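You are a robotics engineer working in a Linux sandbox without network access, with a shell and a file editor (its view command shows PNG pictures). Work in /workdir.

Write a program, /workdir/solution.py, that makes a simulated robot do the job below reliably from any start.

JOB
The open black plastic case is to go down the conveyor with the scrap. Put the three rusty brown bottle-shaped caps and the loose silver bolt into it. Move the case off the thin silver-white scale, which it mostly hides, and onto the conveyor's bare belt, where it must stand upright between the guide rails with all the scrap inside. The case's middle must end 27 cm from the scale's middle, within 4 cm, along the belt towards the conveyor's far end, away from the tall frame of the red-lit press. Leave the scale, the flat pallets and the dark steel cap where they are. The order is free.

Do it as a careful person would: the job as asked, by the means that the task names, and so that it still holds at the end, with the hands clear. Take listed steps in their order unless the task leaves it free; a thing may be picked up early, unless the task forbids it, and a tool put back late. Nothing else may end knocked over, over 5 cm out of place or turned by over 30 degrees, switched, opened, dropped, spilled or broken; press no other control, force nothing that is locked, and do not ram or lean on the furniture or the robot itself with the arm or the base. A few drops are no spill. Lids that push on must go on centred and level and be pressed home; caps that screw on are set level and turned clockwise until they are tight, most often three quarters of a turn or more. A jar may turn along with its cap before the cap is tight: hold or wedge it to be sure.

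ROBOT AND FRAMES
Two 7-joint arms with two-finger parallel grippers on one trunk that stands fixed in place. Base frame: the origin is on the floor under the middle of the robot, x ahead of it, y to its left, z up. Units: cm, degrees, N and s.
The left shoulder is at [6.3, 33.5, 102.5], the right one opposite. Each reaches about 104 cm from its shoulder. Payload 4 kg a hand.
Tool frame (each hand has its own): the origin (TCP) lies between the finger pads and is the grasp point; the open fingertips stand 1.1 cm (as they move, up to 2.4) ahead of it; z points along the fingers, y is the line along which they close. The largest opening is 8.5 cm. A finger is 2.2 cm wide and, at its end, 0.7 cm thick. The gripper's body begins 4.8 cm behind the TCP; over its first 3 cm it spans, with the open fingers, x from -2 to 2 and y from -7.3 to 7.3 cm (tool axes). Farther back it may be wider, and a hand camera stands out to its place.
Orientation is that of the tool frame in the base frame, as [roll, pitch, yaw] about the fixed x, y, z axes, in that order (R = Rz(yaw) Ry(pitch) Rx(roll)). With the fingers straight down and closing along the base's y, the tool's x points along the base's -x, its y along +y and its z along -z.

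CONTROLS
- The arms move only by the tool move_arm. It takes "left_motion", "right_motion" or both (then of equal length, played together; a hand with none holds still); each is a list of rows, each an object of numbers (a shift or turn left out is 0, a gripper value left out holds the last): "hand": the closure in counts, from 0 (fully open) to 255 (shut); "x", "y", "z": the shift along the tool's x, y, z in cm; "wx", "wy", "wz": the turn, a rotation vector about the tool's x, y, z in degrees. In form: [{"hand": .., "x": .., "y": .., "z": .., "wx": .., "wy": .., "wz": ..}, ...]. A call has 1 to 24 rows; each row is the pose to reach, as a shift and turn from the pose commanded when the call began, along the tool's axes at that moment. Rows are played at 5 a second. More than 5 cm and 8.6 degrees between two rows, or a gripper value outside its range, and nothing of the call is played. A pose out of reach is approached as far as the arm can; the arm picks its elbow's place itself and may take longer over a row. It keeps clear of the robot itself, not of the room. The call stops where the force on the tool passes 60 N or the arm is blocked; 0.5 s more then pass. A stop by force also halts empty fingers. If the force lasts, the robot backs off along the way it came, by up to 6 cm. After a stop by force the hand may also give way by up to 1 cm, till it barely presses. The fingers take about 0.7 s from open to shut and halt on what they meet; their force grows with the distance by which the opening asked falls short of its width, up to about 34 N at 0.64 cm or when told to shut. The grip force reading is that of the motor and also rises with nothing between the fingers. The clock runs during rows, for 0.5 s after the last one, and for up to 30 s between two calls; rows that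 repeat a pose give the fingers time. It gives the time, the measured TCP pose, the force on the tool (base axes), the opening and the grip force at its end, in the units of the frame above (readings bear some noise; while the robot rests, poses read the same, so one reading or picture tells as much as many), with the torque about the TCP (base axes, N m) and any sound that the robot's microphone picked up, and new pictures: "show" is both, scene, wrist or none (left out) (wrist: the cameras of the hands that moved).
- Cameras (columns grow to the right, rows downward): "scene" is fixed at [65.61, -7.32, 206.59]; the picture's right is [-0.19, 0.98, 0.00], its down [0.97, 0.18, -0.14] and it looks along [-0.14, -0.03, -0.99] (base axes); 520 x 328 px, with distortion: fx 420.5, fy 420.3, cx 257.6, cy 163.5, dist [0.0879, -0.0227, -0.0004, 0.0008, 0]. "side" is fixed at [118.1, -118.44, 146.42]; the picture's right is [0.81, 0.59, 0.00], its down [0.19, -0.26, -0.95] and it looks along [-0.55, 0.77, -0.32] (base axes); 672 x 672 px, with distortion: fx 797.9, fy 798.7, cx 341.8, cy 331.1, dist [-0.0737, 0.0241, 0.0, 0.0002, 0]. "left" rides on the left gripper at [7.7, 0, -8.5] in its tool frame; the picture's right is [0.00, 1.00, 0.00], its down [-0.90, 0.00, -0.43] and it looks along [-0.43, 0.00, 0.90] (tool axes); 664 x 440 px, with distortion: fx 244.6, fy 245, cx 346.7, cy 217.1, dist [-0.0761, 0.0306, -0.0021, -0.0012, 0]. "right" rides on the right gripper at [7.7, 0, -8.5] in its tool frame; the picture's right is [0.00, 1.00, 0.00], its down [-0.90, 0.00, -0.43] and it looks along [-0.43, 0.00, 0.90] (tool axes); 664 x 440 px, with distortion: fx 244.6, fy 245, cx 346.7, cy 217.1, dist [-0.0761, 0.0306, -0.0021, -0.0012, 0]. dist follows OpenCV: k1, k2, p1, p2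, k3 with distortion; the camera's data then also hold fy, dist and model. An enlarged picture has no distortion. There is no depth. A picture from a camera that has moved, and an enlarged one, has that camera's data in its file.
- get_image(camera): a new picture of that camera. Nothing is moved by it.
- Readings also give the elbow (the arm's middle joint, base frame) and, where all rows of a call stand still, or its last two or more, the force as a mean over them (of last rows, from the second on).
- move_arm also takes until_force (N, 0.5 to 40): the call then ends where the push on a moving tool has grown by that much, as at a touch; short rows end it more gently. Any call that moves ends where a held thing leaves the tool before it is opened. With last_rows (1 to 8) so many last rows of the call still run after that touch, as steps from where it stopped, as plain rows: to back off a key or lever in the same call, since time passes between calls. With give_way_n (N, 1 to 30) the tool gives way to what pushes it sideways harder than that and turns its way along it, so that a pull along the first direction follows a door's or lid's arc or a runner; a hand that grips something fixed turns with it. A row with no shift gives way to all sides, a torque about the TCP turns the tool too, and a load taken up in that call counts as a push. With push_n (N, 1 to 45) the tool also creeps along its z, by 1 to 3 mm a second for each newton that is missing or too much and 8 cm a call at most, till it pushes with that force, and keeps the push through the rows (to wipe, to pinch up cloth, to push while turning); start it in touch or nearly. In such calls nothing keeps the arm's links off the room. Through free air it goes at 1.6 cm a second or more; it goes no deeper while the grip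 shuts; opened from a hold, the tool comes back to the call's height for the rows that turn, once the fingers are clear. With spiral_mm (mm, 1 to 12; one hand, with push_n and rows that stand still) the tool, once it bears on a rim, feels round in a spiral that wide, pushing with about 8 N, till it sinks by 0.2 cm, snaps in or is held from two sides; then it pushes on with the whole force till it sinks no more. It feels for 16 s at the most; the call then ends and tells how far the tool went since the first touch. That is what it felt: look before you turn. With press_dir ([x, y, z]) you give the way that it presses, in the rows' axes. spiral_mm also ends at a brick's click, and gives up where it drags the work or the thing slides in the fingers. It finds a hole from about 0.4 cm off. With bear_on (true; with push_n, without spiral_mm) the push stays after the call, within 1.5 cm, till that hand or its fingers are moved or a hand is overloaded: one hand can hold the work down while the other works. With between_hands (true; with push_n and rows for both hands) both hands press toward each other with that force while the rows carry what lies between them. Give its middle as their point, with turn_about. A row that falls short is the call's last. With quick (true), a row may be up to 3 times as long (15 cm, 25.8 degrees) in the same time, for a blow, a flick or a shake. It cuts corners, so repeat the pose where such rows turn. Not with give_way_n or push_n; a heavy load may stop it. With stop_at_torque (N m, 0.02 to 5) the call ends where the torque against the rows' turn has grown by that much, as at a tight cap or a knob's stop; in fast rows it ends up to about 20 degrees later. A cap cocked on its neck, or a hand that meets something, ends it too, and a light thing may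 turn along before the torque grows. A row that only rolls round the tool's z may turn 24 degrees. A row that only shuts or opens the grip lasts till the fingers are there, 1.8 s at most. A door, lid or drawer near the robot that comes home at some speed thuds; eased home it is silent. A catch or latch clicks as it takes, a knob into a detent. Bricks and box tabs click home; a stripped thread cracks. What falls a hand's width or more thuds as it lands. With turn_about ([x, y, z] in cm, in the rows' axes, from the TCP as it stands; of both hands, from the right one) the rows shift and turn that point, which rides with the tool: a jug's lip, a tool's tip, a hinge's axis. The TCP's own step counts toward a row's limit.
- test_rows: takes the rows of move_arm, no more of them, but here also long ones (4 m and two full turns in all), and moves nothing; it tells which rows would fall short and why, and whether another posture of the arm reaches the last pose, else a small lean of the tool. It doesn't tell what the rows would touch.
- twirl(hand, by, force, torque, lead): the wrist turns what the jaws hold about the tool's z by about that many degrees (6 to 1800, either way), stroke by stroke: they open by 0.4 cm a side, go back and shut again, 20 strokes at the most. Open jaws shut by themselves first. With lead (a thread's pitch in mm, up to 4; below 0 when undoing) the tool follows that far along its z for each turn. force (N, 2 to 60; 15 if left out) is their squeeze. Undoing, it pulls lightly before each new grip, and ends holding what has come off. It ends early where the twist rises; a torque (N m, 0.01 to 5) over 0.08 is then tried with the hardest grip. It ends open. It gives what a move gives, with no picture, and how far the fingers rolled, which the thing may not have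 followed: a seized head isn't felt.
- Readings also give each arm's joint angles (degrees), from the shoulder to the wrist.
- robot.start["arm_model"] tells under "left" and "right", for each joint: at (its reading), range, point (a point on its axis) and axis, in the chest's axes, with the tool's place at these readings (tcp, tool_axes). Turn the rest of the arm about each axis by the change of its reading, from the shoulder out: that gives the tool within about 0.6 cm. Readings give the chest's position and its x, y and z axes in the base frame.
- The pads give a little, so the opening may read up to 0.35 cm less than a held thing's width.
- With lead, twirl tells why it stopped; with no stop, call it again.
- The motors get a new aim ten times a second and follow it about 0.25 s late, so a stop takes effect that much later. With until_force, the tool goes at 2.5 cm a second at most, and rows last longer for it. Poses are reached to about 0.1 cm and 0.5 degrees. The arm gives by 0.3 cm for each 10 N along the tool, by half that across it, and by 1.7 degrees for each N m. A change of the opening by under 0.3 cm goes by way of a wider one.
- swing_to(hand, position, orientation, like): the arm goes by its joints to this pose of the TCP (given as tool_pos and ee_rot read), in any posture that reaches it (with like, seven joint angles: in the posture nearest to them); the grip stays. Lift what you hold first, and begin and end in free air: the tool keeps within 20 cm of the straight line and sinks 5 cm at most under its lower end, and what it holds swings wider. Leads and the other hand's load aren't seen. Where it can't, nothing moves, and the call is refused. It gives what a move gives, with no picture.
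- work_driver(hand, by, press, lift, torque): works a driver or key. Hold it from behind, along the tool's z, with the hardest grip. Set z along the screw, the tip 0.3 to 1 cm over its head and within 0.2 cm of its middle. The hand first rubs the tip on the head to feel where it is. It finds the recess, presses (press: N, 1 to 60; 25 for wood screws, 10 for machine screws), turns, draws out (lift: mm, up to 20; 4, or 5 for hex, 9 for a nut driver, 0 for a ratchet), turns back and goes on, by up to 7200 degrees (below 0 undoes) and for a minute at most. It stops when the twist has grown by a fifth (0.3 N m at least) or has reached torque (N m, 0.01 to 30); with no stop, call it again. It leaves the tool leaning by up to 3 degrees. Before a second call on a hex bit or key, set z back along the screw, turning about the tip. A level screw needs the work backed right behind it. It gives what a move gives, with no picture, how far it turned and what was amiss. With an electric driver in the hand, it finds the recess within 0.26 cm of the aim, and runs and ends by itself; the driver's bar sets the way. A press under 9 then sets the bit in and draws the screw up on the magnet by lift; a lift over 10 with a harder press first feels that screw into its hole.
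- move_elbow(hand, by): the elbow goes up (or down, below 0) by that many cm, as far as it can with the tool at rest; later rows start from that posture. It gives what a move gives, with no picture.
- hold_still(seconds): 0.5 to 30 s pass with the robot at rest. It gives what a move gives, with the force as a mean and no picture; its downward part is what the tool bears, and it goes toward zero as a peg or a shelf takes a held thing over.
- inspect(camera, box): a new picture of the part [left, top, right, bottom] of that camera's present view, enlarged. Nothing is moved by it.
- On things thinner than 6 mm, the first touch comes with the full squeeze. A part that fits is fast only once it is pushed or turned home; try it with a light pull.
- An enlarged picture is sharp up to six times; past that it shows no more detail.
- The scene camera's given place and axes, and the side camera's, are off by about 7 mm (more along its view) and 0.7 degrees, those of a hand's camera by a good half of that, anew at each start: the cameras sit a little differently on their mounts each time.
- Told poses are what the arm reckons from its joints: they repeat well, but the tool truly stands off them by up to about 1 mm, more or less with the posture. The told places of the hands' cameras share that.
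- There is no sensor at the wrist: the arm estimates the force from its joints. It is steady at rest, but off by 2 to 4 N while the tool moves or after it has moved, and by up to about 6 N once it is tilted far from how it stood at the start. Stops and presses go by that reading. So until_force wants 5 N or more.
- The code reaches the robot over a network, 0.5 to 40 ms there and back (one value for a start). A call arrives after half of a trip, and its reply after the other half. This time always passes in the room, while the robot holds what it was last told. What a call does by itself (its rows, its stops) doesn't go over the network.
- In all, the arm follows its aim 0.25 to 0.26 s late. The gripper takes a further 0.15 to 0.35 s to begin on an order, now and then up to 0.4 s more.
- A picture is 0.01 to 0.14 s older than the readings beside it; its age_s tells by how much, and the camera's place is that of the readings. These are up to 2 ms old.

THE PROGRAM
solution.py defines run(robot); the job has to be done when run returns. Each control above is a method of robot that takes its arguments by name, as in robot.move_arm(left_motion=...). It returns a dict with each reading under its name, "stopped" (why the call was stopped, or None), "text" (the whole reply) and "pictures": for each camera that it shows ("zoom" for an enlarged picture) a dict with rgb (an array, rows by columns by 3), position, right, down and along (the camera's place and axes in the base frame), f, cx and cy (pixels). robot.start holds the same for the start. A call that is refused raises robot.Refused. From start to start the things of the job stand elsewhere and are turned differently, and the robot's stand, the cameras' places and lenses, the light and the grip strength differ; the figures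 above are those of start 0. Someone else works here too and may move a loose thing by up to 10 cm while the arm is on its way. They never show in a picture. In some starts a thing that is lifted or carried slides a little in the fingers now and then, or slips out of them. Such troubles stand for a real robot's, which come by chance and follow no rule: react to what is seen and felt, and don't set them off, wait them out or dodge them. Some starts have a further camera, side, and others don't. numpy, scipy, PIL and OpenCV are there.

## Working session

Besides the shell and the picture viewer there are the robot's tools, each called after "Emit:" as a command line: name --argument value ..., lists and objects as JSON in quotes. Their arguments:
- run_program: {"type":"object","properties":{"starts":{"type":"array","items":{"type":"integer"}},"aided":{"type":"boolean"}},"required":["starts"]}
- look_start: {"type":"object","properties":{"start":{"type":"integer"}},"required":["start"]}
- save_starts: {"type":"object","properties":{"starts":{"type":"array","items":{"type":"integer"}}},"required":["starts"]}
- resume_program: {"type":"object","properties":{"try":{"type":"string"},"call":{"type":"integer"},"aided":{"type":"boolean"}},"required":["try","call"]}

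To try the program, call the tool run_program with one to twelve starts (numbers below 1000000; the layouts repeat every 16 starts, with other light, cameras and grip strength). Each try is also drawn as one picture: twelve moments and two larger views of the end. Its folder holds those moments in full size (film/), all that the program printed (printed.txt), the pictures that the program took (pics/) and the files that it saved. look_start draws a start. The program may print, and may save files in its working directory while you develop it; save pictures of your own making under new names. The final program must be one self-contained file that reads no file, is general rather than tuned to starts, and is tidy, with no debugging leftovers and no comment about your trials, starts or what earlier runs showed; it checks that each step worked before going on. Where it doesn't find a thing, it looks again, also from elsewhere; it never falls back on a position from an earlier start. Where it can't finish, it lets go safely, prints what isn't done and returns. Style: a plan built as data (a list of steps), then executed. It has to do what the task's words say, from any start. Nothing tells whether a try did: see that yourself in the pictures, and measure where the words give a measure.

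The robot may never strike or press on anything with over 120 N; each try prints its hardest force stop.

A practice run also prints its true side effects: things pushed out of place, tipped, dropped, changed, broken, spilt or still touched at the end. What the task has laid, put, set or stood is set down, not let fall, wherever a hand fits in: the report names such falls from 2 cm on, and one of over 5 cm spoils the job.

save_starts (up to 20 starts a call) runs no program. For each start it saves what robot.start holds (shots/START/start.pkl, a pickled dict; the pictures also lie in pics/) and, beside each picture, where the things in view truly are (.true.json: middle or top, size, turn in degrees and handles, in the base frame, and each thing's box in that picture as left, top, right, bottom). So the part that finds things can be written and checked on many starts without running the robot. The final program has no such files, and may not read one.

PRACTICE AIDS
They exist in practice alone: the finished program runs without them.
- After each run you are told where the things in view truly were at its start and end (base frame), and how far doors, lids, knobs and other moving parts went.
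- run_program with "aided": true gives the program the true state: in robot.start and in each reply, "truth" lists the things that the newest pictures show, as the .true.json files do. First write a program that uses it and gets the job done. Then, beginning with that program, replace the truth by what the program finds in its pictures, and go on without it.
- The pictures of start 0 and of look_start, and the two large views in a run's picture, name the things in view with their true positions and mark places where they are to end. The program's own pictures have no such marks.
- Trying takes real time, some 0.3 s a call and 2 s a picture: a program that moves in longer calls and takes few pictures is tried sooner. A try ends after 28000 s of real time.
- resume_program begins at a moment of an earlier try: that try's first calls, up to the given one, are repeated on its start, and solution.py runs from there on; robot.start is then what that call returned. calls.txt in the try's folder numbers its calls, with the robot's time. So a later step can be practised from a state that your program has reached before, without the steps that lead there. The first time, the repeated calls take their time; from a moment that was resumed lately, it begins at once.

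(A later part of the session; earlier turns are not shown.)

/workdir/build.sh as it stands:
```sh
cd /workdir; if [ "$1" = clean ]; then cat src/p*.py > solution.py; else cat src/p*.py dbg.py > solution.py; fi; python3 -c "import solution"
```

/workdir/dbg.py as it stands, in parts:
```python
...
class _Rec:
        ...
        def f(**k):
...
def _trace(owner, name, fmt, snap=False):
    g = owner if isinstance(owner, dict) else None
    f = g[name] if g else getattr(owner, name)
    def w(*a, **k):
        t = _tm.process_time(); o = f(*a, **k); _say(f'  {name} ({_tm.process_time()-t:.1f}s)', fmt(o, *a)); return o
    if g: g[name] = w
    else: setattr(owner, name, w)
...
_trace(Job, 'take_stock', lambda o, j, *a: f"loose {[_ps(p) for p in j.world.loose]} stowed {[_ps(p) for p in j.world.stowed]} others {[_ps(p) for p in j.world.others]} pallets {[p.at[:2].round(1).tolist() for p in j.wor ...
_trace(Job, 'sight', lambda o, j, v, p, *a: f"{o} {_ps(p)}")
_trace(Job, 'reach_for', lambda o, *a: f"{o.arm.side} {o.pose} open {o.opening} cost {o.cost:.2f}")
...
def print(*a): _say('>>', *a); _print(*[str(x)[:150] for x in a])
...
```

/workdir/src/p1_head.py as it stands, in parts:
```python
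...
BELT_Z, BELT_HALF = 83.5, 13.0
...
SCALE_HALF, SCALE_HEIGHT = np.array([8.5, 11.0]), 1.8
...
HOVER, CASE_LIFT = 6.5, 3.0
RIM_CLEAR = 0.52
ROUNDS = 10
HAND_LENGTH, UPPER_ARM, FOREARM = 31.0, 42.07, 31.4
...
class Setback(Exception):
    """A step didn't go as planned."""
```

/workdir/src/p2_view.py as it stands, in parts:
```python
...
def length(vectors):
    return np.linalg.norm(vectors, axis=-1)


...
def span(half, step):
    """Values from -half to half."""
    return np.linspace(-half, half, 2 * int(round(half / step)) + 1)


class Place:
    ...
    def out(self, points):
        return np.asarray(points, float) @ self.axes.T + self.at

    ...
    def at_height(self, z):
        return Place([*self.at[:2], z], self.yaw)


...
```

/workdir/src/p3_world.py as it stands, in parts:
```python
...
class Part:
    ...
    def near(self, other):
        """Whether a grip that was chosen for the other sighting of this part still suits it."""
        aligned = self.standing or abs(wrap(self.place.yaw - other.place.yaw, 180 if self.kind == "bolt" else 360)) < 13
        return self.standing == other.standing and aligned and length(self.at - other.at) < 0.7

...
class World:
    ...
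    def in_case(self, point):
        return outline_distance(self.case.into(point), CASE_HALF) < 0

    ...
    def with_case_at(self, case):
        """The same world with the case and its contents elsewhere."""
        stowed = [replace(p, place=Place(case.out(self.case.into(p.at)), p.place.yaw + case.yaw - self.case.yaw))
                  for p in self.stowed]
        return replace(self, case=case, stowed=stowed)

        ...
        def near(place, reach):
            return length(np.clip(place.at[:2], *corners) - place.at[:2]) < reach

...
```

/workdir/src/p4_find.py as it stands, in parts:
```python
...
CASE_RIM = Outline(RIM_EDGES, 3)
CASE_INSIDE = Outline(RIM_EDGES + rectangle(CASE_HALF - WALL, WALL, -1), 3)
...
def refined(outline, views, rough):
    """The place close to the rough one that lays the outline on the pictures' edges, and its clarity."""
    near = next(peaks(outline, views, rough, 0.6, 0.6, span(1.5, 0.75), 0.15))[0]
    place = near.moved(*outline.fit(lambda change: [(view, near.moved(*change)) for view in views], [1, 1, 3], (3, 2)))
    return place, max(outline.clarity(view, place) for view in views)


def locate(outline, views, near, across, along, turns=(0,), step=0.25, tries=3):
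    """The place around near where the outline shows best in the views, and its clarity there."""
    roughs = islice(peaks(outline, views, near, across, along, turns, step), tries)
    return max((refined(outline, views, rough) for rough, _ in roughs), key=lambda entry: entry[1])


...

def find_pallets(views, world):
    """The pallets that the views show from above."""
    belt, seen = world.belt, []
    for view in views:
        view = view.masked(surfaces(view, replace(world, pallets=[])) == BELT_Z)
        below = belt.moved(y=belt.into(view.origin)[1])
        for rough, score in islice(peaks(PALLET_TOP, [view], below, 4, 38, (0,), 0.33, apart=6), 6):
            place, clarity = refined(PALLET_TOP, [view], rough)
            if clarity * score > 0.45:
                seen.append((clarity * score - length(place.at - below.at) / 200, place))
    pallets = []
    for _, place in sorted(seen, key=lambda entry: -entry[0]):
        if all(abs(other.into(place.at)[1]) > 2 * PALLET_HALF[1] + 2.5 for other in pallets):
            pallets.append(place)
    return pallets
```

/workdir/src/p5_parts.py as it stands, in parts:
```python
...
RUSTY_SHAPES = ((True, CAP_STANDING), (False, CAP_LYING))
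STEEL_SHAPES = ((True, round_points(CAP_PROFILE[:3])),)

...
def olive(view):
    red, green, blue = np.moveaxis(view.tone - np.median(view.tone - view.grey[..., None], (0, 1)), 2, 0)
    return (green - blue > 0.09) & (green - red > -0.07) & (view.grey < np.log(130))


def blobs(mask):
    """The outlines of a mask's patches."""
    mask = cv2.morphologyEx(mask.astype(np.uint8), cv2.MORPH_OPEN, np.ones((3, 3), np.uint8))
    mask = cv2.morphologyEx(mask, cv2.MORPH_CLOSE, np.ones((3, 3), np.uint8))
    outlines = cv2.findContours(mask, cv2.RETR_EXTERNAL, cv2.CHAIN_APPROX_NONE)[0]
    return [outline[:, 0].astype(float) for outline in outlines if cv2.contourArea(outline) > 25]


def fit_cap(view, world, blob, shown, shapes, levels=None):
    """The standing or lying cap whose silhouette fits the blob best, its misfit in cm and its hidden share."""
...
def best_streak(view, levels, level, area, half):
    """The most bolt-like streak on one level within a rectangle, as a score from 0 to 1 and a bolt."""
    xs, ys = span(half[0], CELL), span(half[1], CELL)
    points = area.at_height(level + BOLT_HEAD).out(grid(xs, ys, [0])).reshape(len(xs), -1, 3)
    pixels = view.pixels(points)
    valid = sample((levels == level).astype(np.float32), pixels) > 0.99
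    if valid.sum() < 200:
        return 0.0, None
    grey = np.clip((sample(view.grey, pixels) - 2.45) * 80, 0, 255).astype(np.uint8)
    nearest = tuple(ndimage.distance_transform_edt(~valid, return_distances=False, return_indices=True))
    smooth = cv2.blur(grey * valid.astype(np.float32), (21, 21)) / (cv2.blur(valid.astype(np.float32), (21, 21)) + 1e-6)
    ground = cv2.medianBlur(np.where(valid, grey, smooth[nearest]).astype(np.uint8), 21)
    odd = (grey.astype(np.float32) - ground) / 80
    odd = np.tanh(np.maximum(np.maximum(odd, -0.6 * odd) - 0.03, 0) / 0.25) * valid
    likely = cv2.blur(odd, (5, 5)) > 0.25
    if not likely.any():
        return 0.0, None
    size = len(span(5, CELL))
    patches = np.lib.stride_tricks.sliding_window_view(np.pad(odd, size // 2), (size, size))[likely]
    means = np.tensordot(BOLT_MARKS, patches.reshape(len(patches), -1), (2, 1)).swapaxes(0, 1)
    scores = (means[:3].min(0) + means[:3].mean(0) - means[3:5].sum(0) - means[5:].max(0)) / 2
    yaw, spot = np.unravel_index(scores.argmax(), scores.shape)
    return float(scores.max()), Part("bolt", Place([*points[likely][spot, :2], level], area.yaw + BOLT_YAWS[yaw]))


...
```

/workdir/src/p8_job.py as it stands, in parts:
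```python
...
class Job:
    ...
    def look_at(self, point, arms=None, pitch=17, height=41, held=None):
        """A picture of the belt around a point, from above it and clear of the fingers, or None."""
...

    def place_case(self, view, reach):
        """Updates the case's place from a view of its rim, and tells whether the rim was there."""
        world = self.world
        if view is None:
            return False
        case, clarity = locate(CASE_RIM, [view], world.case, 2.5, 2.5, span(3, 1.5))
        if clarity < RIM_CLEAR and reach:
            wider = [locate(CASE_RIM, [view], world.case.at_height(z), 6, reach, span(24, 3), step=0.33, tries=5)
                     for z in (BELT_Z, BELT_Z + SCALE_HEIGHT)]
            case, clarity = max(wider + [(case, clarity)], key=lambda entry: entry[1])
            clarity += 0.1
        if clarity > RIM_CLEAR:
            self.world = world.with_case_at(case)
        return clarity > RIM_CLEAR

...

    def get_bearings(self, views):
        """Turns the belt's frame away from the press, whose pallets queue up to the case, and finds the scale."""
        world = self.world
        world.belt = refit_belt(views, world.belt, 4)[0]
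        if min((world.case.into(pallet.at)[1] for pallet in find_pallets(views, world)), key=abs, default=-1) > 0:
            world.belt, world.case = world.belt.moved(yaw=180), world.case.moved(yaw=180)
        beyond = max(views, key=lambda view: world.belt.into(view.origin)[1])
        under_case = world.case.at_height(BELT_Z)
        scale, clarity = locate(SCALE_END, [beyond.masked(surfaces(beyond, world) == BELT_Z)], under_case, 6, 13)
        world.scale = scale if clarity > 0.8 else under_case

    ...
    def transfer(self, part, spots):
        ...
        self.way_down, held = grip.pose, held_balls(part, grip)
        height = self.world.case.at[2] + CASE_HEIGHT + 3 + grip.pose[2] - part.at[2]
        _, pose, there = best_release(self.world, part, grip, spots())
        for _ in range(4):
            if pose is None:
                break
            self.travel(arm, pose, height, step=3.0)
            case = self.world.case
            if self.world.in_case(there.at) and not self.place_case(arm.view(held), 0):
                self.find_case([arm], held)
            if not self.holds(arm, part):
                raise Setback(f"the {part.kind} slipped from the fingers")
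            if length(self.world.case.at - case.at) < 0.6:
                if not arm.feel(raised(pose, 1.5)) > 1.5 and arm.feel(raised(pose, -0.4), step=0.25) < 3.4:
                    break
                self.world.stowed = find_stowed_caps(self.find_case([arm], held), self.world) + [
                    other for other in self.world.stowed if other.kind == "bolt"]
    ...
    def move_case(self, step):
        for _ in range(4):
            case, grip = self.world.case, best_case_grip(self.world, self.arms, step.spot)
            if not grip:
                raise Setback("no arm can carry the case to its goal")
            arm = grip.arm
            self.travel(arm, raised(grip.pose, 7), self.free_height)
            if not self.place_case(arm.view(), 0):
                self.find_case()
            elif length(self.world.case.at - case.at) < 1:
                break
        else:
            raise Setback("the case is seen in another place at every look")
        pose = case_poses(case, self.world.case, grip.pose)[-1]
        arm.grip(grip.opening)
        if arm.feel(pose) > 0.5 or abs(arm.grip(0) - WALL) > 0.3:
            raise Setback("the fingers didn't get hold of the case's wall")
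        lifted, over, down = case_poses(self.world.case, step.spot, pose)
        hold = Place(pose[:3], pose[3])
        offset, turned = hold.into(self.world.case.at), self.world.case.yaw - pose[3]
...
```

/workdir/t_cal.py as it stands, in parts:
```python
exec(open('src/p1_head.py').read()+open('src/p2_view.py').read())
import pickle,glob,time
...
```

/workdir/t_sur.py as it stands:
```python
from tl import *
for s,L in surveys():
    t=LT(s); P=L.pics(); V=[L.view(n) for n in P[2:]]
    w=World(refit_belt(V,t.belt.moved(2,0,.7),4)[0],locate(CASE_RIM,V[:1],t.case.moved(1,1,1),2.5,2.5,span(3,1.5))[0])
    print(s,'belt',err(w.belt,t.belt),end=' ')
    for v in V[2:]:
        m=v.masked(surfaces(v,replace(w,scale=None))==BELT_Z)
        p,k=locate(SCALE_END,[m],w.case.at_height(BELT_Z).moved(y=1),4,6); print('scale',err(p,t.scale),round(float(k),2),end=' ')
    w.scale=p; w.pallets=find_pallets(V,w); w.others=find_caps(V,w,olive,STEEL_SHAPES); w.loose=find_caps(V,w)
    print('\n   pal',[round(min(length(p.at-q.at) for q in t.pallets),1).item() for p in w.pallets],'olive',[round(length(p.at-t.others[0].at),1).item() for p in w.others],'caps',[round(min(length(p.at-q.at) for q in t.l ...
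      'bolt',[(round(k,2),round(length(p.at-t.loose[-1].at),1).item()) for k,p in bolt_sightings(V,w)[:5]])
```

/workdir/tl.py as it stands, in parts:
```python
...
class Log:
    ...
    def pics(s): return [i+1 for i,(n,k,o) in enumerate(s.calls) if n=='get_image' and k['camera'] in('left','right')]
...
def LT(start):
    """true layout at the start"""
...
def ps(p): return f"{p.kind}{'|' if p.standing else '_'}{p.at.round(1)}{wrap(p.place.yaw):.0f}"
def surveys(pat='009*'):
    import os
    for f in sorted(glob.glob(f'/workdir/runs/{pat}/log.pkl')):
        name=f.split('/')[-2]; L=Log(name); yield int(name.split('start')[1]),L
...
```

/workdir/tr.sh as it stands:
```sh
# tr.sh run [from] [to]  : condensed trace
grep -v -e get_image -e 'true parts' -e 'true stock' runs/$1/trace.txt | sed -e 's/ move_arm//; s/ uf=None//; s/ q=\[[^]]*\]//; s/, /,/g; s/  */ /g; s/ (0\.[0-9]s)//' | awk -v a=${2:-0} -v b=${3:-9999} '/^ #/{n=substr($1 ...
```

View /workdir/v/a.png

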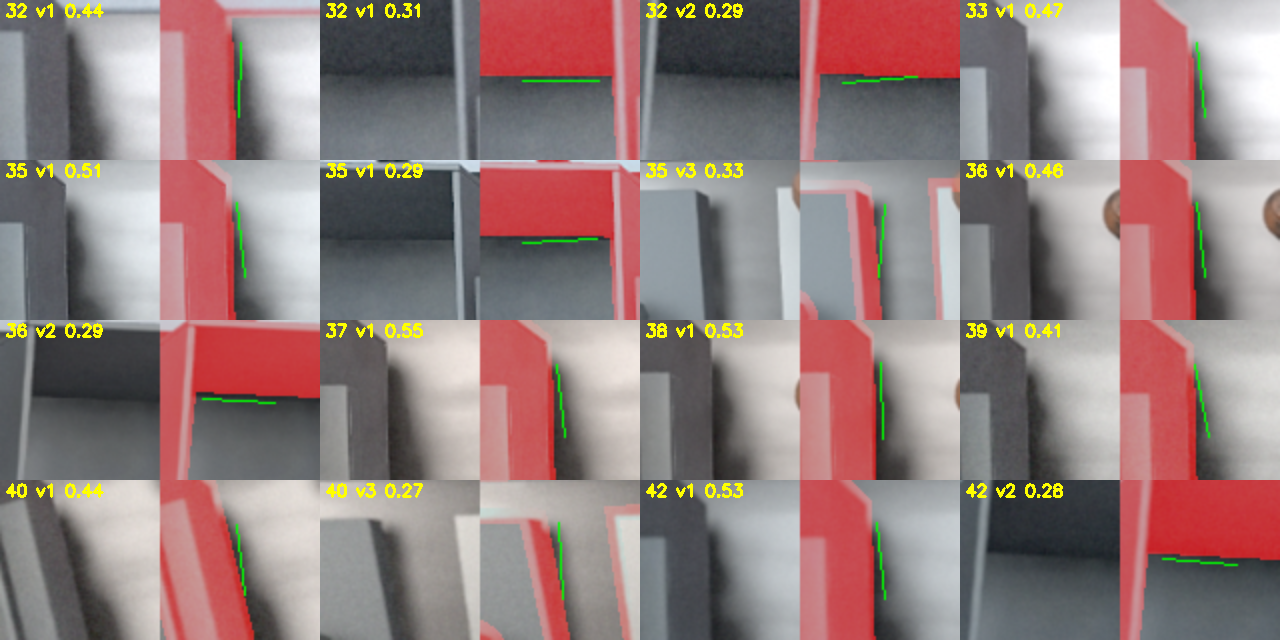

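```bash
cd /workdir && python3 - <<'EOF'
s=open('src/p5_parts.py').read()
s=s.replace('''    odd = (grey.astype(np.float32) - ground) / 80
    odd = np.tanh(np.maximum(np.maximum(odd, -0.6 * odd) - 0.03, 0) / 0.25) * valid
''','''    light = grey.astype(np.float32) - ground
    dark = np.minimum(-light, cv2.morphologyEx(grey, cv2.MORPH_BLACKHAT, np.ones((11, 11), np.uint8)))
    odd = np.tanh(np.maximum(np.maximum(light, 0.6 * dark) - 2.4, 0) / 20) * valid
''')
open('src/p5_parts.py','w').write(s)
s=open('src/p8_job.py').read()
a=s.index('    def place_case'); b=s.index('    def get_bearings')
s=s[:a]+'''    def case_in_place(self, view):
        """Tells from a close view of its rim whether the case stands where it stood."""
        case, clarity = refined(CASE_RIM, [view], self.world.case)
        return clarity > 0.4 and length(case.at - self.world.case.at) < 0.7

    def find_case(self, arms=None, held=None):
        """Looks down into the case, from several places if need be, updates its place and gives the view."""
        for y in (0, 0, -12, 0, 12, 0, -26, 0, 26, 0):
            view = self.look_at(self.world.case.out([0, y, 0]), arms, held=held)
            case = view and fit_case(view, self.world.case)
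            if case:
                overhead = length((case.at - self.world.case.out([0, y, 0]))[:2]) < 4
                self.world = self.world.with_case_at(case)
                if overhead:
                    return view
        raise Setback("the case isn't to be seen upright on the belt")

'''+s[b:]
s=s.replace('''            if self.world.in_case(there.at) and not self.place_case(arm.view(held), 0):''','''            if self.world.in_case(there.at) and not self.case_in_place(arm.view(held)):''')
s=s.replace('''            if not self.place_case(arm.view(), 0):
                self.find_case()
            elif length(self.world.case.at - case.at) < 1:
                break
''','''            if self.case_in_place(arm.view()):
                break
            self.find_case()
''')
open('src/p8_job.py','w').write(s)
s=open('src/p4_find.py').read()
s=s.replace('''def find_pallets(''','''def fit_case(view, near):
    """The case's place from a view into it, be it on the scale or on the belt, or None."""
    case, clarity = locate(CASE_INSIDE, [view], near, 2.5, 2.5, span(3, 1.5))
    if clarity < 0.6:
        wider = [locate(CASE_INSIDE, [view], near.at_height(z), 6, 14, span(21, 3), step=0.33, tries=5)
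                 for z in (BELT_Z, BELT_Z + SCALE_HEIGHT)]
        case, clarity = max(wider + [(case, clarity)], key=lambda entry: entry[1])
    return case if clarity > 0.3 else None


def find_pallets(''')
open('src/p4_find.py','w').write(s)
s=open('src/p1_head.py').read().replace('RIM_CLEAR = 0.52\n',''); open('src/p1_head.py','w').write(s)
s=open('dbg.py').read()
s=s.replace("_trace(Job, 'sight'","_trace(Job, 'case_in_place', lambda o, j, v: f\"{o} \" + (lambda c: f'{c[0].at - j.world.case.at} {c[1]:.2f}')(refined(CASE_RIM, [v], j.world.case)))\n_trace(Job, 'sight'")
open('dbg.py','w').write(s)
EOF
python3 t_sur.py | grep pal | cut -c28-; python3 - <<'EOF'
from tl import *
for s,L in surveys():
    if s in (33,36,45):
        t=LT(s); v=L.view(L.pics()[-1]); print(s,[(len(b),ps(f[0]),round(f[1],2),round(f[2],2)) for b in blobs(olive(v)&(v.clear>0)) for f in [fit_cap(v,t,b,v.clear,STEEL_SHAPES)]])
EOF
```

```text
 olive [0.2] caps [0.23, 0.03, 0.1] bolt [(0.78, 0.3), (0.48, 0.4), (0.4, 63.9), (0.12, 25.9)]
 olive [] caps [0.14, 0.06, 0.04] bolt [(0.89, 0.2), (0.69, 0.2), (0.6, 0.6), (0.32, 37.7), (0.18, 52.3)]
 olive [0.2] caps [0.05, 0.23, 0.09] bolt [(0.78, 0.1), (0.33, 28.8), (0.11, 57.7), (0.05, 64.2), (0.05, 33.3)]
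 olive [] caps [0.04, 0.24, 0.33] bolt [(0.71, 0.4), (0.68, 0.4), (0.37, 43.3), (0.21, 3.0), (0.21, 47.2)]
 olive [0.2] caps [0.17, 0.2, 0.15] bolt [(0.85, 0.2), (0.83, 0.3), (0.7, 0.4), (0.42, 40.4), (0.1, 50.6)]
 olive [0.3] caps [0.21, 0.23, 0.16] bolt [(0.7, 0.4), (0.67, 0.5), (0.53, 1.8), (0.33, 42.7), (0.14, 47.0)]
 olive [0.2] caps [0.21, 0.16, 0.21] bolt [(0.68, 0.6), (0.63, 0.4), (0.39, 59.1), (0.1, 29.9)]
 olive [0.1] caps [0.17, 0.33, 0.11] bolt [(0.68, 0.2), (0.32, 0.2), (0.27, 33.6), (0.05, 16.5)]
 olive [0.1] caps [0.18, 0.04, 0.03] bolt [(0.88, 0.1), (0.75, 0.3), (0.3, 47.1), (0.09, 42.4)]
 olive [0.5] caps [0.15, 0.29, 0.22] bolt [(0.67, 0.3), (0.58, 0.6), (0.38, 45.7), (0.12, 43.6)]
 olive [0.3] caps [0.16, 0.24, 0.27] bolt [(0.73, 0.2), (0.62, 0.2), (0.33, 42.7), (0.06, 3.1), (0.04, 47.4)]
 olive [] caps [0.32, 0.11, 0.03] bolt [(0.59, 0.4), (0.5, 0.5), (0.28, 39.4), (0.2, 3.2), (0.06, 51.6)]
33 [(103, 'cap|[58.5 60.3 85.5]20', np.float64(0.39), np.float64(0.0))]
36 [(105, 'cap|[58.6 58.1 85.5]21', np.float64(0.38), np.float64(0.0))]
45 [(109, 'cap|[58.5 48.9 85.5]80', np.float64(0.35), np.float64(0.0))]
```

```bash
cd /workdir && python3 - <<'EOF'
s=open('src/p5_parts.py').read()
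s=s.replace('''    dark = np.minimum(-light, cv2.morphologyEx(grey, cv2.MORPH_BLACKHAT, np.ones((11, 11), np.uint8)))
''','''    filled = cv2.morphologyEx(grey, cv2.MORPH_CLOSE, np.ones((11, 11), np.uint8))
    dark = np.minimum(-light, filled - grey) * (filled > 175)
''').replace("CAP_PROFILE[:3]","CAP_PROFILE[:2]")
open('src/p5_parts.py','w').write(s)
EOF
python3 t_sur.py | grep pal | sed 's/.*olive/olive/; s/caps.*bolt/bolt/'; sh build.sh; rm -rf runs/010*/pics
```

```text
olive [0.0] bolt [(0.78, 0.3), (0.48, 0.4), (0.15, 65.3), (0.13, 25.9)]
olive [0.3] bolt [(0.9, 0.2), (0.69, 0.2), (0.6, 0.6), (0.28, 40.7), (0.15, 51.2)]
olive [0.2] bolt [(0.8, 0.1), (0.13, 34.6), (0.13, 57.7), (0.05, 64.2)]
olive [0.2] bolt [(0.71, 0.4), (0.68, 0.4), (0.21, 3.0), (0.17, 46.5)]
olive [0.1] bolt [(0.94, 0.2), (0.87, 0.3), (0.84, 0.4), (0.14, 71.4), (0.12, 50.6)]
olive [0.3] bolt [(0.7, 0.4), (0.7, 0.4), (0.28, 1.1), (0.17, 46.6), (0.15, 47.0)]
olive [0.3] bolt [(0.73, 0.6), (0.63, 0.4), (0.14, 62.7), (0.11, 29.9)]
olive [0.2] bolt [(0.68, 0.2), (0.32, 0.2), (0.14, 32.5), (0.07, 51.6), (0.03, 59.5)]
olive [0.0] bolt [(0.9, 0.1), (0.76, 0.3), (0.28, 49.4), (0.11, 42.4)]
olive [0.4] bolt [(0.67, 0.3), (0.58, 0.6), (0.16, 51.2), (0.14, 43.6)]
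olive [0.2] bolt [(0.73, 0.2), (0.62, 0.2), (0.05, 47.0)]
olive [0.1] bolt [(0.59, 0.4), (0.5, 0.5), (0.2, 3.2), (0.13, 45.5), (0.06, 51.5)]
```

Emit:
run_program --starts '[0,3,4,5,6,7,8,9]' --aided true

```text
start 0: the program ran to its end; ended at 236 s after 110 calls; force stops 0; side effects: none; picture: runs/011_start0/film.png
truly, at the start (base frame, cm): rusty cap middle [59.9, -37.0, 87.4], turned -58.0 degrees; left reject bin middle [68.3, -19.9, 92.1], turned 0.0 degrees; rusty cap middle [62.8, 40.3, 89.4], turned 75.0 degrees; rusty cap middle [68.8, 24.5, 87.4], turned -128.0 degrees; bolt middle [59.4, 31.9, 84.4], turned 164.0 degrees; side conveyor middle [56.9, 3.7, 45.2], turned 0.0 degrees
truly, at the end (base frame, cm): rusty cap middle [66.2, 3.4, 87.8], turned -57.0 degrees; left reject bin middle [66.9, 9.5, 90.2], turned 1.0 degrees; rusty cap middle [71.0, 8.5, 87.8], turned 46.0 degrees; rusty cap middle [72.0, 15.7, 87.8], turned -129.0 degrees; bolt middle [63.8, 14.3, 84.8], turned 135.0 degrees; side conveyor middle [56.9, 3.7, 45.2], turned 0.0 degrees; stock steel cap middle [61.3, 61.0, 89.4], turned 0.0 degrees; conveyor pallet middle [67.2, 41.9, 86.2], turned 1.0 degrees; conveyor pallet middle [69.1, -51.2, 86.2], turned 1.0 degrees; conveyor pallet middle [66.8, 60.5, 86.2], turned 1.0 degrees; conveyor pallet middle [69.5, -69.9, 86.2], turned 1.0 degrees; conveyor pallet middle [66.4, 79.2, 86.2], turned 1.0 degrees
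truly, parts that move: parts scale tare button slides from 0 (shut) to 2 (open) mm: 1.9 at the start, -0 to 2 on the way, -0 at the end
Done: the case stands at its goal with all the scrap in it.

start 3: the program ran to its end; ended at 587 s after 277 calls; force stops 0; side effects: none; picture: runs/011_start3/film.png
truly, at the start (base frame, cm): rusty cap middle [58.6, -35.8, 87.4], turned -162.0 degrees; left reject bin middle [65.5, -16.4, 92.1], turned 0.0 degrees; rusty cap middle [72.5, 46.5, 89.4], turned -105.0 degrees; rusty cap middle [74.3, 13.2, 87.4], turned 42.0 degrees; bolt middle [53.6, -2.1, 84.4], turned -92.0 degrees; side conveyor middle [56.9, 3.7, 45.2], turned 0.0 degrees; parts scale middle [65.5, -13.5, 84.4], turned 180.0 degrees
truly, at the end (base frame, cm): rusty cap middle [64.1, 6.9, 87.8], turned 92.0 degrees; left reject bin middle [65.0, 13.0, 90.2], turned 1.0 degrees; rusty cap middle [63.8, 20.8, 87.8], turned -30.0 degrees; rusty cap middle [71.2, 14.9, 87.8], turned -4.0 degrees; bolt middle [53.5, -2.2, 84.4], turned -81.0 degrees; side conveyor middle [56.9, 3.7, 45.2], turned 0.0 degrees; stock steel cap middle [58.5, 64.5, 89.4], turned 0.0 degrees; conveyor pallet middle [64.4, 45.4, 86.2], turned 1.0 degrees; conveyor pallet middle [66.3, -47.7, 86.2], turned 1.0 degrees; conveyor pallet middle [64.0, 64.0, 86.2], turned 1.0 degrees; conveyor pallet middle [66.7, -66.4, 86.2], turned 1.0 degrees
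truly, parts that move: parts scale tare button slides from 0 (shut) to 2 (open) mm: 1.9 at the start, -0 to 2 on the way, -0 at the end
Looking again: no hand can get at the bolt and take it where it is to go
Looking again: no hand can get at the bolt and take it where it is to go
Looking again: the fingers didn't get hold of the bolt
Looking again: the fingers met something beside the bolt
Looking again: the fingers met something beside the bolt
Looking again: the fingers met something beside the bolt
Looking again: the fingers met something beside the bolt
Looking again: the fingers met something beside the bolt
Looking again: the fingers met something beside the bolt
Looking again: the fingers met something beside the bolt
Not done: a bolt is still outside the case

start 4: the program ran to its end; ended at 284 s after 132 calls; force stops 0; side effects: none; picture: runs/011_start4/film.png
truly, at the start (base frame, cm): rusty cap middle [72.7, -40.9, 87.4], turned 42.0 degrees; left reject bin middle [65.5, -22.6, 92.1], turned 0.0 degrees; rusty cap middle [66.0, 35.0, 89.4], turned 10.0 degrees; rusty cap middle [68.6, -3.4, 87.4], turned 81.0 degrees; bolt middle [67.1, 9.9, 84.4], turned 128.0 degrees; side conveyor middle [56.9, -1.3, 45.2], turned 0.0 degrees
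truly, at the end (base frame, cm): rusty cap middle [67.0, 11.2, 85.7], turned 47.0 degrees; left reject bin middle [65.3, 6.8, 90.2], turned 1.0 degrees; rusty cap middle [62.1, 9.5, 87.8], turned -61.0 degrees; rusty cap middle [72.1, 5.9, 87.8], turned 109.0 degrees; bolt middle [66.6, 1.5, 84.8], turned 120.0 degrees; side conveyor middle [56.9, -1.3, 45.2], turned 0.0 degrees; stock steel cap middle [58.5, 58.3, 89.4], turned 0.0 degrees; conveyor pallet middle [64.0, 57.8, 86.2], turned 1.0 degrees; conveyor pallet middle [66.3, -53.9, 86.2], turned 1.0 degrees; conveyor pallet middle [64.4, 39.2, 86.2], turned 1.0 degrees; conveyor pallet middle [66.7, -72.6, 86.2], turned 1.0 degrees; conveyor pallet middle [63.6, 76.5, 86.2], turned 1.0 degrees; parts scale middle [65.5, -19.7, 84.4], turned 180.0 degrees
truly, parts that move: parts scale tare button slides from 0 (shut) to 2 (open) mm: 1.9 at the start, -0 to 2 on the way, -0 at the end
Looking again: stopped in row 8 (right hand): the held thing left the tool; the commanded pose is now the measured one
Done: the case stands at its goal with all the scrap in it.

start 5: the program ran to its end; ended at 243 s after 115 calls; force stops 0; side effects: none; picture: runs/011_start5/film.png
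truly, at the start (base frame, cm): rusty cap middle [57.9, -50.5, 87.4], turned -131.0 degrees; left reject bin middle [65.5, -33.3, 92.1], turned 0.0 degrees; rusty cap middle [57.4, 26.8, 89.4], turned -78.0 degrees; rusty cap middle [69.4, 2.9, 87.4], turned -96.0 degrees; bolt middle [56.0, -6.5, 84.4], turned 147.0 degrees; side conveyor middle [56.9, -6.3, 45.2], turned 0.0 degrees; parts scale middle [65.5, -30.4, 84.4], turned 180.0 degrees; conveyor pallet middle [64.4, 28.5, 86.2], turned 1.0 degrees
truly, at the end (base frame, cm): rusty cap middle [62.0, -8.1, 87.8], turned 65.0 degrees; left reject bin middle [64.9, -4.0, 90.2], turned 1.0 degrees; rusty cap middle [70.0, -7.0, 87.8], turned -153.0 degrees; rusty cap middle [68.9, 2.1, 87.8], turned -62.0 degrees; bolt middle [60.8, 2.1, 84.8], turned 135.0 degrees; side conveyor middle [56.9, -6.3, 45.2], turned 0.0 degrees; stock steel cap middle [58.5, 47.7, 89.4], turned 0.0 degrees; conveyor pallet middle [64.0, 47.2, 86.2], turned 1.0 degrees; conveyor pallet middle [63.6, 65.8, 86.2], turned 1.0 degrees; conveyor pallet middle [66.3, -64.6, 86.2], turned 1.0 degrees; parts scale middle [65.5, -30.4, 84.4], turned -180.0 degrees; conveyor pallet middle [64.4, 28.5, 86.2], turned 1.0 degrees; parts scale tare button middle [60.0, -21.8, 85.4], slid to -0.0 (shut 0.0, open 0.2)
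truly, parts that move: parts scale tare button slides from 0 (shut) to 2 (open) mm: 1.9 at the start, -0 to 2 on the way, -0 at the end
Done: the case stands at its goal with all the scrap in it.

start 6: the program ran to its end; ended at 238 s after 111 calls; force stops 0; side effects: none; picture: runs/011_start6/film.png
truly, at the start (base frame, cm): rusty cap middle [76.0, -42.3, 87.4], turned 29.0 degrees; left reject bin middle [70.5, -23.3, 92.1], turned 0.0 degrees; rusty cap middle [70.0, 34.2, 89.4], turned 176.0 degrees; rusty cap middle [77.7, 22.4, 87.4], turned -102.0 degrees; bolt middle [62.0, 7.1, 84.4], turned 77.0 degrees; side conveyor middle [61.9, -1.3, 45.2], turned 0.0 degrees
truly, at the end (base frame, cm): rusty cap middle [75.2, 11.3, 87.8], turned 30.0 degrees; left reject bin middle [70.2, 6.2, 90.2], turned 1.0 degrees; rusty cap middle [69.3, 1.0, 87.8], turned 176.0 degrees; rusty cap middle [76.5, 2.3, 87.8], turned -71.0 degrees; bolt middle [68.2, 12.3, 84.8], turned 31.0 degrees; side conveyor middle [61.9, -1.3, 45.2], turned 0.0 degrees; stock steel cap middle [63.5, 57.7, 89.4], turned 0.0 degrees; conveyor pallet middle [69.0, 57.2, 86.2], turned 1.0 degrees; conveyor pallet middle [71.3, -54.6, 86.2], turned 1.0 degrees; conveyor pallet middle [69.4, 38.6, 86.2], turned 1.0 degrees; conveyor pallet middle [71.7, -73.2, 86.2], turned 1.0 degrees; conveyor pallet middle [68.6, 75.8, 86.2], turned 1.0 degrees; parts scale middle [70.5, -20.4, 84.4], turned 180.0 degrees
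truly, parts that move: parts scale tare button slides from 0 (shut) to 2 (open) mm: 1.9 at the start, -0 to 2 on the way, -0 at the end
Done: the case stands at its goal with all the scrap in it.

start 7: the program ran to its end; ended at 241 s after 113 calls; force stops 0; side effects: none; picture: runs/011_start7/film.png
truly, at the start (base frame, cm): rusty cap middle [58.6, -50.4, 87.4], turned -75.0 degrees; left reject bin middle [65.5, -31.0, 92.1], turned 0.0 degrees; rusty cap middle [72.4, 30.8, 89.4], turned -46.0 degrees; rusty cap middle [72.9, -11.1, 87.4], turned 56.0 degrees; bolt middle [59.5, 16.8, 84.4], turned -68.0 degrees; side conveyor middle [56.9, -11.3, 45.2], turned 0.0 degrees
truly, at the end (base frame, cm): rusty cap middle [65.2, 6.3, 87.8], turned -16.0 degrees; left reject bin middle [65.2, -1.6, 90.2], turned 1.0 degrees; rusty cap middle [69.3, 1.3, 87.8], turned -31.0 degrees; rusty cap middle [72.3, -2.6, 87.8], turned 11.0 degrees; bolt middle [65.8, -6.2, 84.8], turned -44.0 degrees; side conveyor middle [56.9, -11.3, 45.2], turned 0.0 degrees; stock steel cap middle [58.5, 49.9, 89.4], turned 0.0 degrees; conveyor pallet middle [64.0, 49.4, 86.2], turned 1.0 degrees; conveyor pallet middle [66.3, -62.3, 86.2], turned 1.0 degrees; conveyor pallet middle [64.4, 30.8, 86.2], turned 1.0 degrees; conveyor pallet middle [63.6, 68.1, 86.2], turned 1.0 degrees; parts scale middle [65.5, -28.1, 84.4], turned 180.0 degrees; parts scale tare button middle [60.0, -19.5, 85.4], slid to -0.0 (shut 0.0, open 0.2)
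truly, parts that move: parts scale tare button slides from 0 (shut) to 2 (open) mm: 1.9 at the start, -0 to 2 on the way, -0 at the end
Done: the case stands at its goal with all the scrap in it.

start 8: the program ran to its end; ended at 266 s after 125 calls; force stops 0; side effects: none; picture: runs/011_start8/film.png
truly, at the start (base frame, cm): rusty cap middle [82.7, 25.5, 87.4], turned 8.0 degrees; left reject bin middle [61.2, 31.4, 92.1], turned 45.0 degrees; rusty cap middle [19.7, 76.6, 89.4], turned -56.0 degrees; rusty cap middle [44.5, 62.6, 87.4], turned 47.0 degrees; bolt middle [53.5, 52.4, 84.4], turned -154.0 degrees; side conveyor middle [41.1, 39.3, 45.2], turned 45.0 degrees; parts scale middle [59.2, 33.5, 84.4], turned -135.0 degrees
truly, at the end (base frame, cm): rusty cap middle [35.9, 58.8, 87.8], turned 92.0 degrees; left reject bin middle [40.2, 51.8, 90.2], turned 46.0 degrees; rusty cap middle [44.7, 47.6, 87.8], turned -160.0 degrees; rusty cap middle [44.5, 57.4, 87.8], turned 47.0 degrees; bolt middle [34.7, 53.0, 84.8], turned -180.0 degrees; side conveyor middle [41.1, 39.3, 45.2], turned 45.0 degrees; parts scale tare button middle [49.2, 35.6, 85.4], slid to -0.0 (shut 0.0, open 0.2); parts scale middle [59.2, 33.5, 84.4], turned -135.0 degrees
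truly, parts that move: parts scale tare button slides from 0 (shut) to 2 (open) mm: 1.9 at the start, -0 to 2 on the way, -0 at the end
Looking again: stopped in row 8 (left hand): the held thing left the tool; the commanded pose is now the measured one
Done: the case stands at its goal with all the scrap in it.

start 9: the program ran to its end; ended at 241 s after 112 calls; force stops 0; side effects: none; picture: runs/011_start9/film.png
truly, at the start (base frame, cm): rusty cap middle [73.5, -47.0, 87.4], turned 170.0 degrees; left reject bin middle [65.5, -27.2, 92.1], turned 0.0 degrees; rusty cap middle [67.0, 36.7, 89.4], turned -83.0 degrees; rusty cap middle [69.9, 7.2, 87.4], turned 113.0 degrees; bolt middle [58.0, -2.7, 84.4], turned 47.0 degrees; side conveyor middle [56.9, -6.3, 45.2], turned 0.0 degrees
truly, at the end (base frame, cm): rusty cap middle [66.4, -3.7, 87.8], turned 110.0 degrees; left reject bin middle [65.2, 2.3, 90.2], turned 1.0 degrees; rusty cap middle [63.1, 7.0, 87.8], turned -54.0 degrees; rusty cap middle [69.3, 8.2, 87.8], turned 125.0 degrees; bolt middle [62.4, -0.9, 84.8], turned 46.0 degrees; side conveyor middle [56.9, -6.3, 45.2], turned 0.0 degrees; stock steel cap middle [58.5, 53.8, 89.4], turned 0.0 degrees; conveyor pallet middle [64.0, 53.3, 86.2], turned 1.0 degrees; conveyor pallet middle [66.3, -58.5, 86.2], turned 1.0 degrees; conveyor pallet middle [64.4, 34.6, 86.2], turned 1.0 degrees; conveyor pallet middle [63.6, 71.9, 86.2], turned 1.0 degrees; parts scale middle [65.5, -24.3, 84.4], turned 180.0 degrees; conveyor pallet middle [66.7, -77.1, 86.2], turned 1.0 degrees
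truly, parts that move: parts scale tare button slides from 0 (shut) to 2 (open) mm: 1.9 at the start, -0 to 2 on the way, -0 at the end
Done: the case stands at its goal with all the scrap in it.
```

```bash
cd /workdir; rm -rf runs/011*/pics; for s in 4 8; do echo == $s; sh tr.sh 011_start$s 0 999 170 | grep -B6 -A9 'held thing left' | head -22; done; grep -h -o "\['.*sound.*" runs/011*/trace.txt | sort | uniq -c | head; grep -h case_in_place runs/011*/trace.txt | awk '{print $3,$NF}' | sort | uniq -c | sort -k3 | head -8
```

```text
== 4
 #19 right t=47.6 rows=19 uf=7.0 p=[72.48,-41.14,94.48] F=[0.2,-0.6,1.7] w=6.64/0.0 
 sight True cap|[ 72.6 -41. 83.5]-7
 reach_for right [ 72.56 -41.09 87.99 46.22 10. 0. ] open 6.6 cost 0.37
 #21 right t=51.5 rows=17 uf=7.0 p=[72.52,-41.07,88.02] F=[0.2,0.2,2.2] w=6.64/0.1 
 #22 right t=54.3 rows=2 p=[72.53,-41.05,88.05] F=[0.2,-1.1,4.0] w=3.56/36.1 
 true rusty cap [72.7,-40.8,87.4] 44.0 0
 #23 right t=56.4 rows=17 p=[72.51,-40.98,105.08] F=[-0.2,0.1,0.7] w=0.0/26.9 STOP stopped in row 8 (right hand): the held thing left the tool; the commanded pose is now 
 true rusty cap [73.3,-44.9,85.8] 14.0 82
>> Looking again: stopped in row 8 (right hand): the held thing left the tool; the commanded pose is now the measured one
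 #24 right t=57.8 rows=2 p=[72.52,-41.03,104.96] F=[-0.2,0.4,-0.4] w=2.0/0.1 
 #25 right t=58.5 rows=1 p=[72.52,-41.03,104.97] F=[-0.4,0.3,-0.3] w=2.0/0.1 
 #26 right t=60.2 rows=2 p=[72.51,-41.03,104.97] F=[-0.4,0.3,-0.4] w=8.51/0.0 
 #27 right t=62.5 rows=9 p=[59.7,-21.89,114.08] F=[-0.2,0.5,-0.8] w=8.51/0.1 
 locate CASE_INSIDE [ 65.53 -21.92 85.3 ] -0.3 score 0.80
 #29 right t=64.7 rows=7 p=[60.4,-45.11,114.16] F=[0.9,1.4,0.1] w=8.51/0.0 
 #31 right t=67.9 rows=13 p=[59.02,1.09,114.27] F=[0.7,1.1,-2.3] w=8.51/0.1 
 #33 right t=72.0 rows=14 p=[55.25,-49.02,115.25] F=[0.6,0.0,1.2] w=8.51/0.1 
 #34 left t=74.7 rows=7 p=[58.81,28.16,114.25] F=[-0.3,1.1,0.9] w=8.51/0.0 
== 8
 #34 left t=77.5 rows=19 uf=7.0 p=[44.4,62.57,94.41] F=[0.2,1.0,0.0] w=6.64/0.1 
 sight True cap|[44.6 62.6 83.5]-6
 reach_for left [44.5 62.56 87.99 46.16 10. 0. ] open 6.6 cost 0.35
 #36 left t=81.4 rows=17 uf=7.0 p=[44.48,62.57,88.04] F=[0.7,-0.3,-0.7] w=6.64/0.0 
 #37 left t=83.6 rows=2 p=[44.52,62.58,88.08] F=[0.4,-0.3,-0.9] w=3.52/40.5 
 true rusty cap [44.6,62.6,87.4] 47.0 0
 #38 left t=85.6 rows=19 p=[44.53,62.6,103.43] F=[-0.8,-1.0,1.3] w=0.0/31.5 STOP stopped in row 8 (left hand): the held thing left the tool; the commanded pose is now the
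 true rusty cap [44.7,62.6,87.4] 47.0 0
>> Looking again: stopped in row 8 (left hand): the held thing left the tool; the commanded pose is now the measured one
 #39 left t=87.1 rows=2 p=[44.5,62.59,103.19] F=[0.4,-0.3,-1.3] w=2.0/0.0 
 #40 left t=87.8 rows=1 p=[44.5,62.6,103.82] F=[-0.5,-0.2,-1.7] w=2.0/0.0 
 #41 left t=89.7 rows=2 p=[44.51,62.6,103.82] F=[-0.3,-0.1,-1.9] w=8.51/0.1 
 #42 left t=92.4 rows=11 p=[56.85,27.96,114.15] F=[-0.4,-0.8,-1.7] w=8.51/0.1 
 locate CASE_INSIDE [60.75 32.13 85.3 ] 44.9 score 0.75
 #44 left t=94.5 rows=7 p=[68.81,11.18,113.7] F=[0.3,1.1,-1.2] w=8.51/0.1 
 #46 left t=97.6 rows=13 p=[43.35,47.2,114.82] F=[0.1,-0.6,-1.0] w=8.51/0.1 
 #48 left t=100.5 rows=8 p=[25.39,67.53,115.53] F=[0.1,-0.3,-0.6] w=8.51/0.0 
 find_stowed_caps []
      2 True 0.54
      1 True 0.56
      1 True 0.60
      1 True 0.61
      1 True 0.62
      1 True 0.63
      2 True 0.66
      1 True 0.67
```

```bash
cd /workdir && sh tr.sh 011_start3 0 175 200 | grep -e make_plan -e '>>' -e 'true bolt' -e 'sight.*bolt' -e reach_for -e STOP | grep -v sightings | cut -c1-200 | head -44
```

```text
 true bolt [53.6,-2.1,84.4] -92.0 0
 make_plan (1.0s) [('stow','cap|[ 58.6 -36. 83.5]-111'),('stow','cap|[74.5 13.1 83.5]-7'),('stow','bolt_[53.7 -2.2 83.5]89'),('move case',None),('stow','cap|[72.3 46.4 85.5]-7')]
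 reach_for right [ 58.53 -35.98 87.99 16.13 10. 0. ] open 6.6 cost 0.60
 reach_for left [73.95 12.93 87.9 31.13 34. 0. ] open 6.6 cost 1.93
>> Looking again: no hand can get at the bolt and take it where it is to go
 make_plan [('move case',None),('stow','cap|[72.3 46.5 85.5]8'),('stow','bolt_[53.3 -2.4 83.5]89')]
 reach_for left [72.37 46.4 89.99 16.38 10. 0. ] open 6.6 cost 0.47
>> Looking again: no hand can get at the bolt and take it where it is to go
 make_plan [('stow','bolt_[53.6 -2.2 83.5]93')]
 sight True bolt_[53.8 -2.2 83.5]-91
 sight True bolt_[53.6 -2.2 83.5]-91
 reach_for right [ 54.45 -2.65 86.73 113.38 30. 18. ] open 3.6 cost 19.32
 true bolt [53.5,-2.2,84.4] -81.0 0
>> Looking again: the fingers didn't get hold of the bolt
 make_plan [('stow','bolt_[53.6 -2.1 83.5]101')]
 sight True bolt_[53.4 -2.3 83.5]101
 sight True bolt_[53.4 -2.3 83.5]101
 reach_for right [ 54.26 -2.9 86.73 113.41 30. 18. ] open 3.6 cost 19.06
 #133 right t=291.1 rows=17 uf=7.0 p=[54.35,-2.94,91.23] F=[0.0,-0.7,0.4] w=3.63/0.0 STOP stopped in row 8 (right hand): the force on the tool changed by as much as was asked; the commanded pose now l
 #134 right t=292.3 rows=12 uf=7.0 p=[54.32,-2.89,91.26] F=[-0.2,-0.4,1.1] w=3.63/0.1 STOP stopped in row 3 (right hand): the force on the tool changed by as much as was asked; the commanded pose now 
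>> Looking again: the fingers met something beside the bolt
 make_plan [('stow','bolt_[53.6 -2.1 83.5]101')]
 sight True bolt_[53.6 -2.1 83.5]101
 sight True bolt_[53.4 -2.4 83.5]101
 reach_for right [ 54.24 -2.93 86.73 113.37 30. 18. ] open 3.6 cost 19.06
 #156 right t=339.4 rows=17 uf=7.0 p=[54.45,-2.76,91.06] F=[0.9,-1.3,0.1] w=3.61/0.0 STOP stopped in row 8 (right hand): the force on the tool changed by as much as was asked; the commanded pose now l
 #157 right t=340.5 rows=11 uf=7.0 p=[54.48,-2.76,90.88] F=[2.4,-1.8,1.2] w=3.56/0.1 STOP stopped in row 3 (right hand): the force on the tool changed by as much as was asked; the commanded pose now l
>> Looking again: the fingers met something beside the bolt
 make_plan [('stow','bolt_[53.6 -2.2 83.5]101')]
 sight True bolt_[53.6 -2.2 83.5]-83
```

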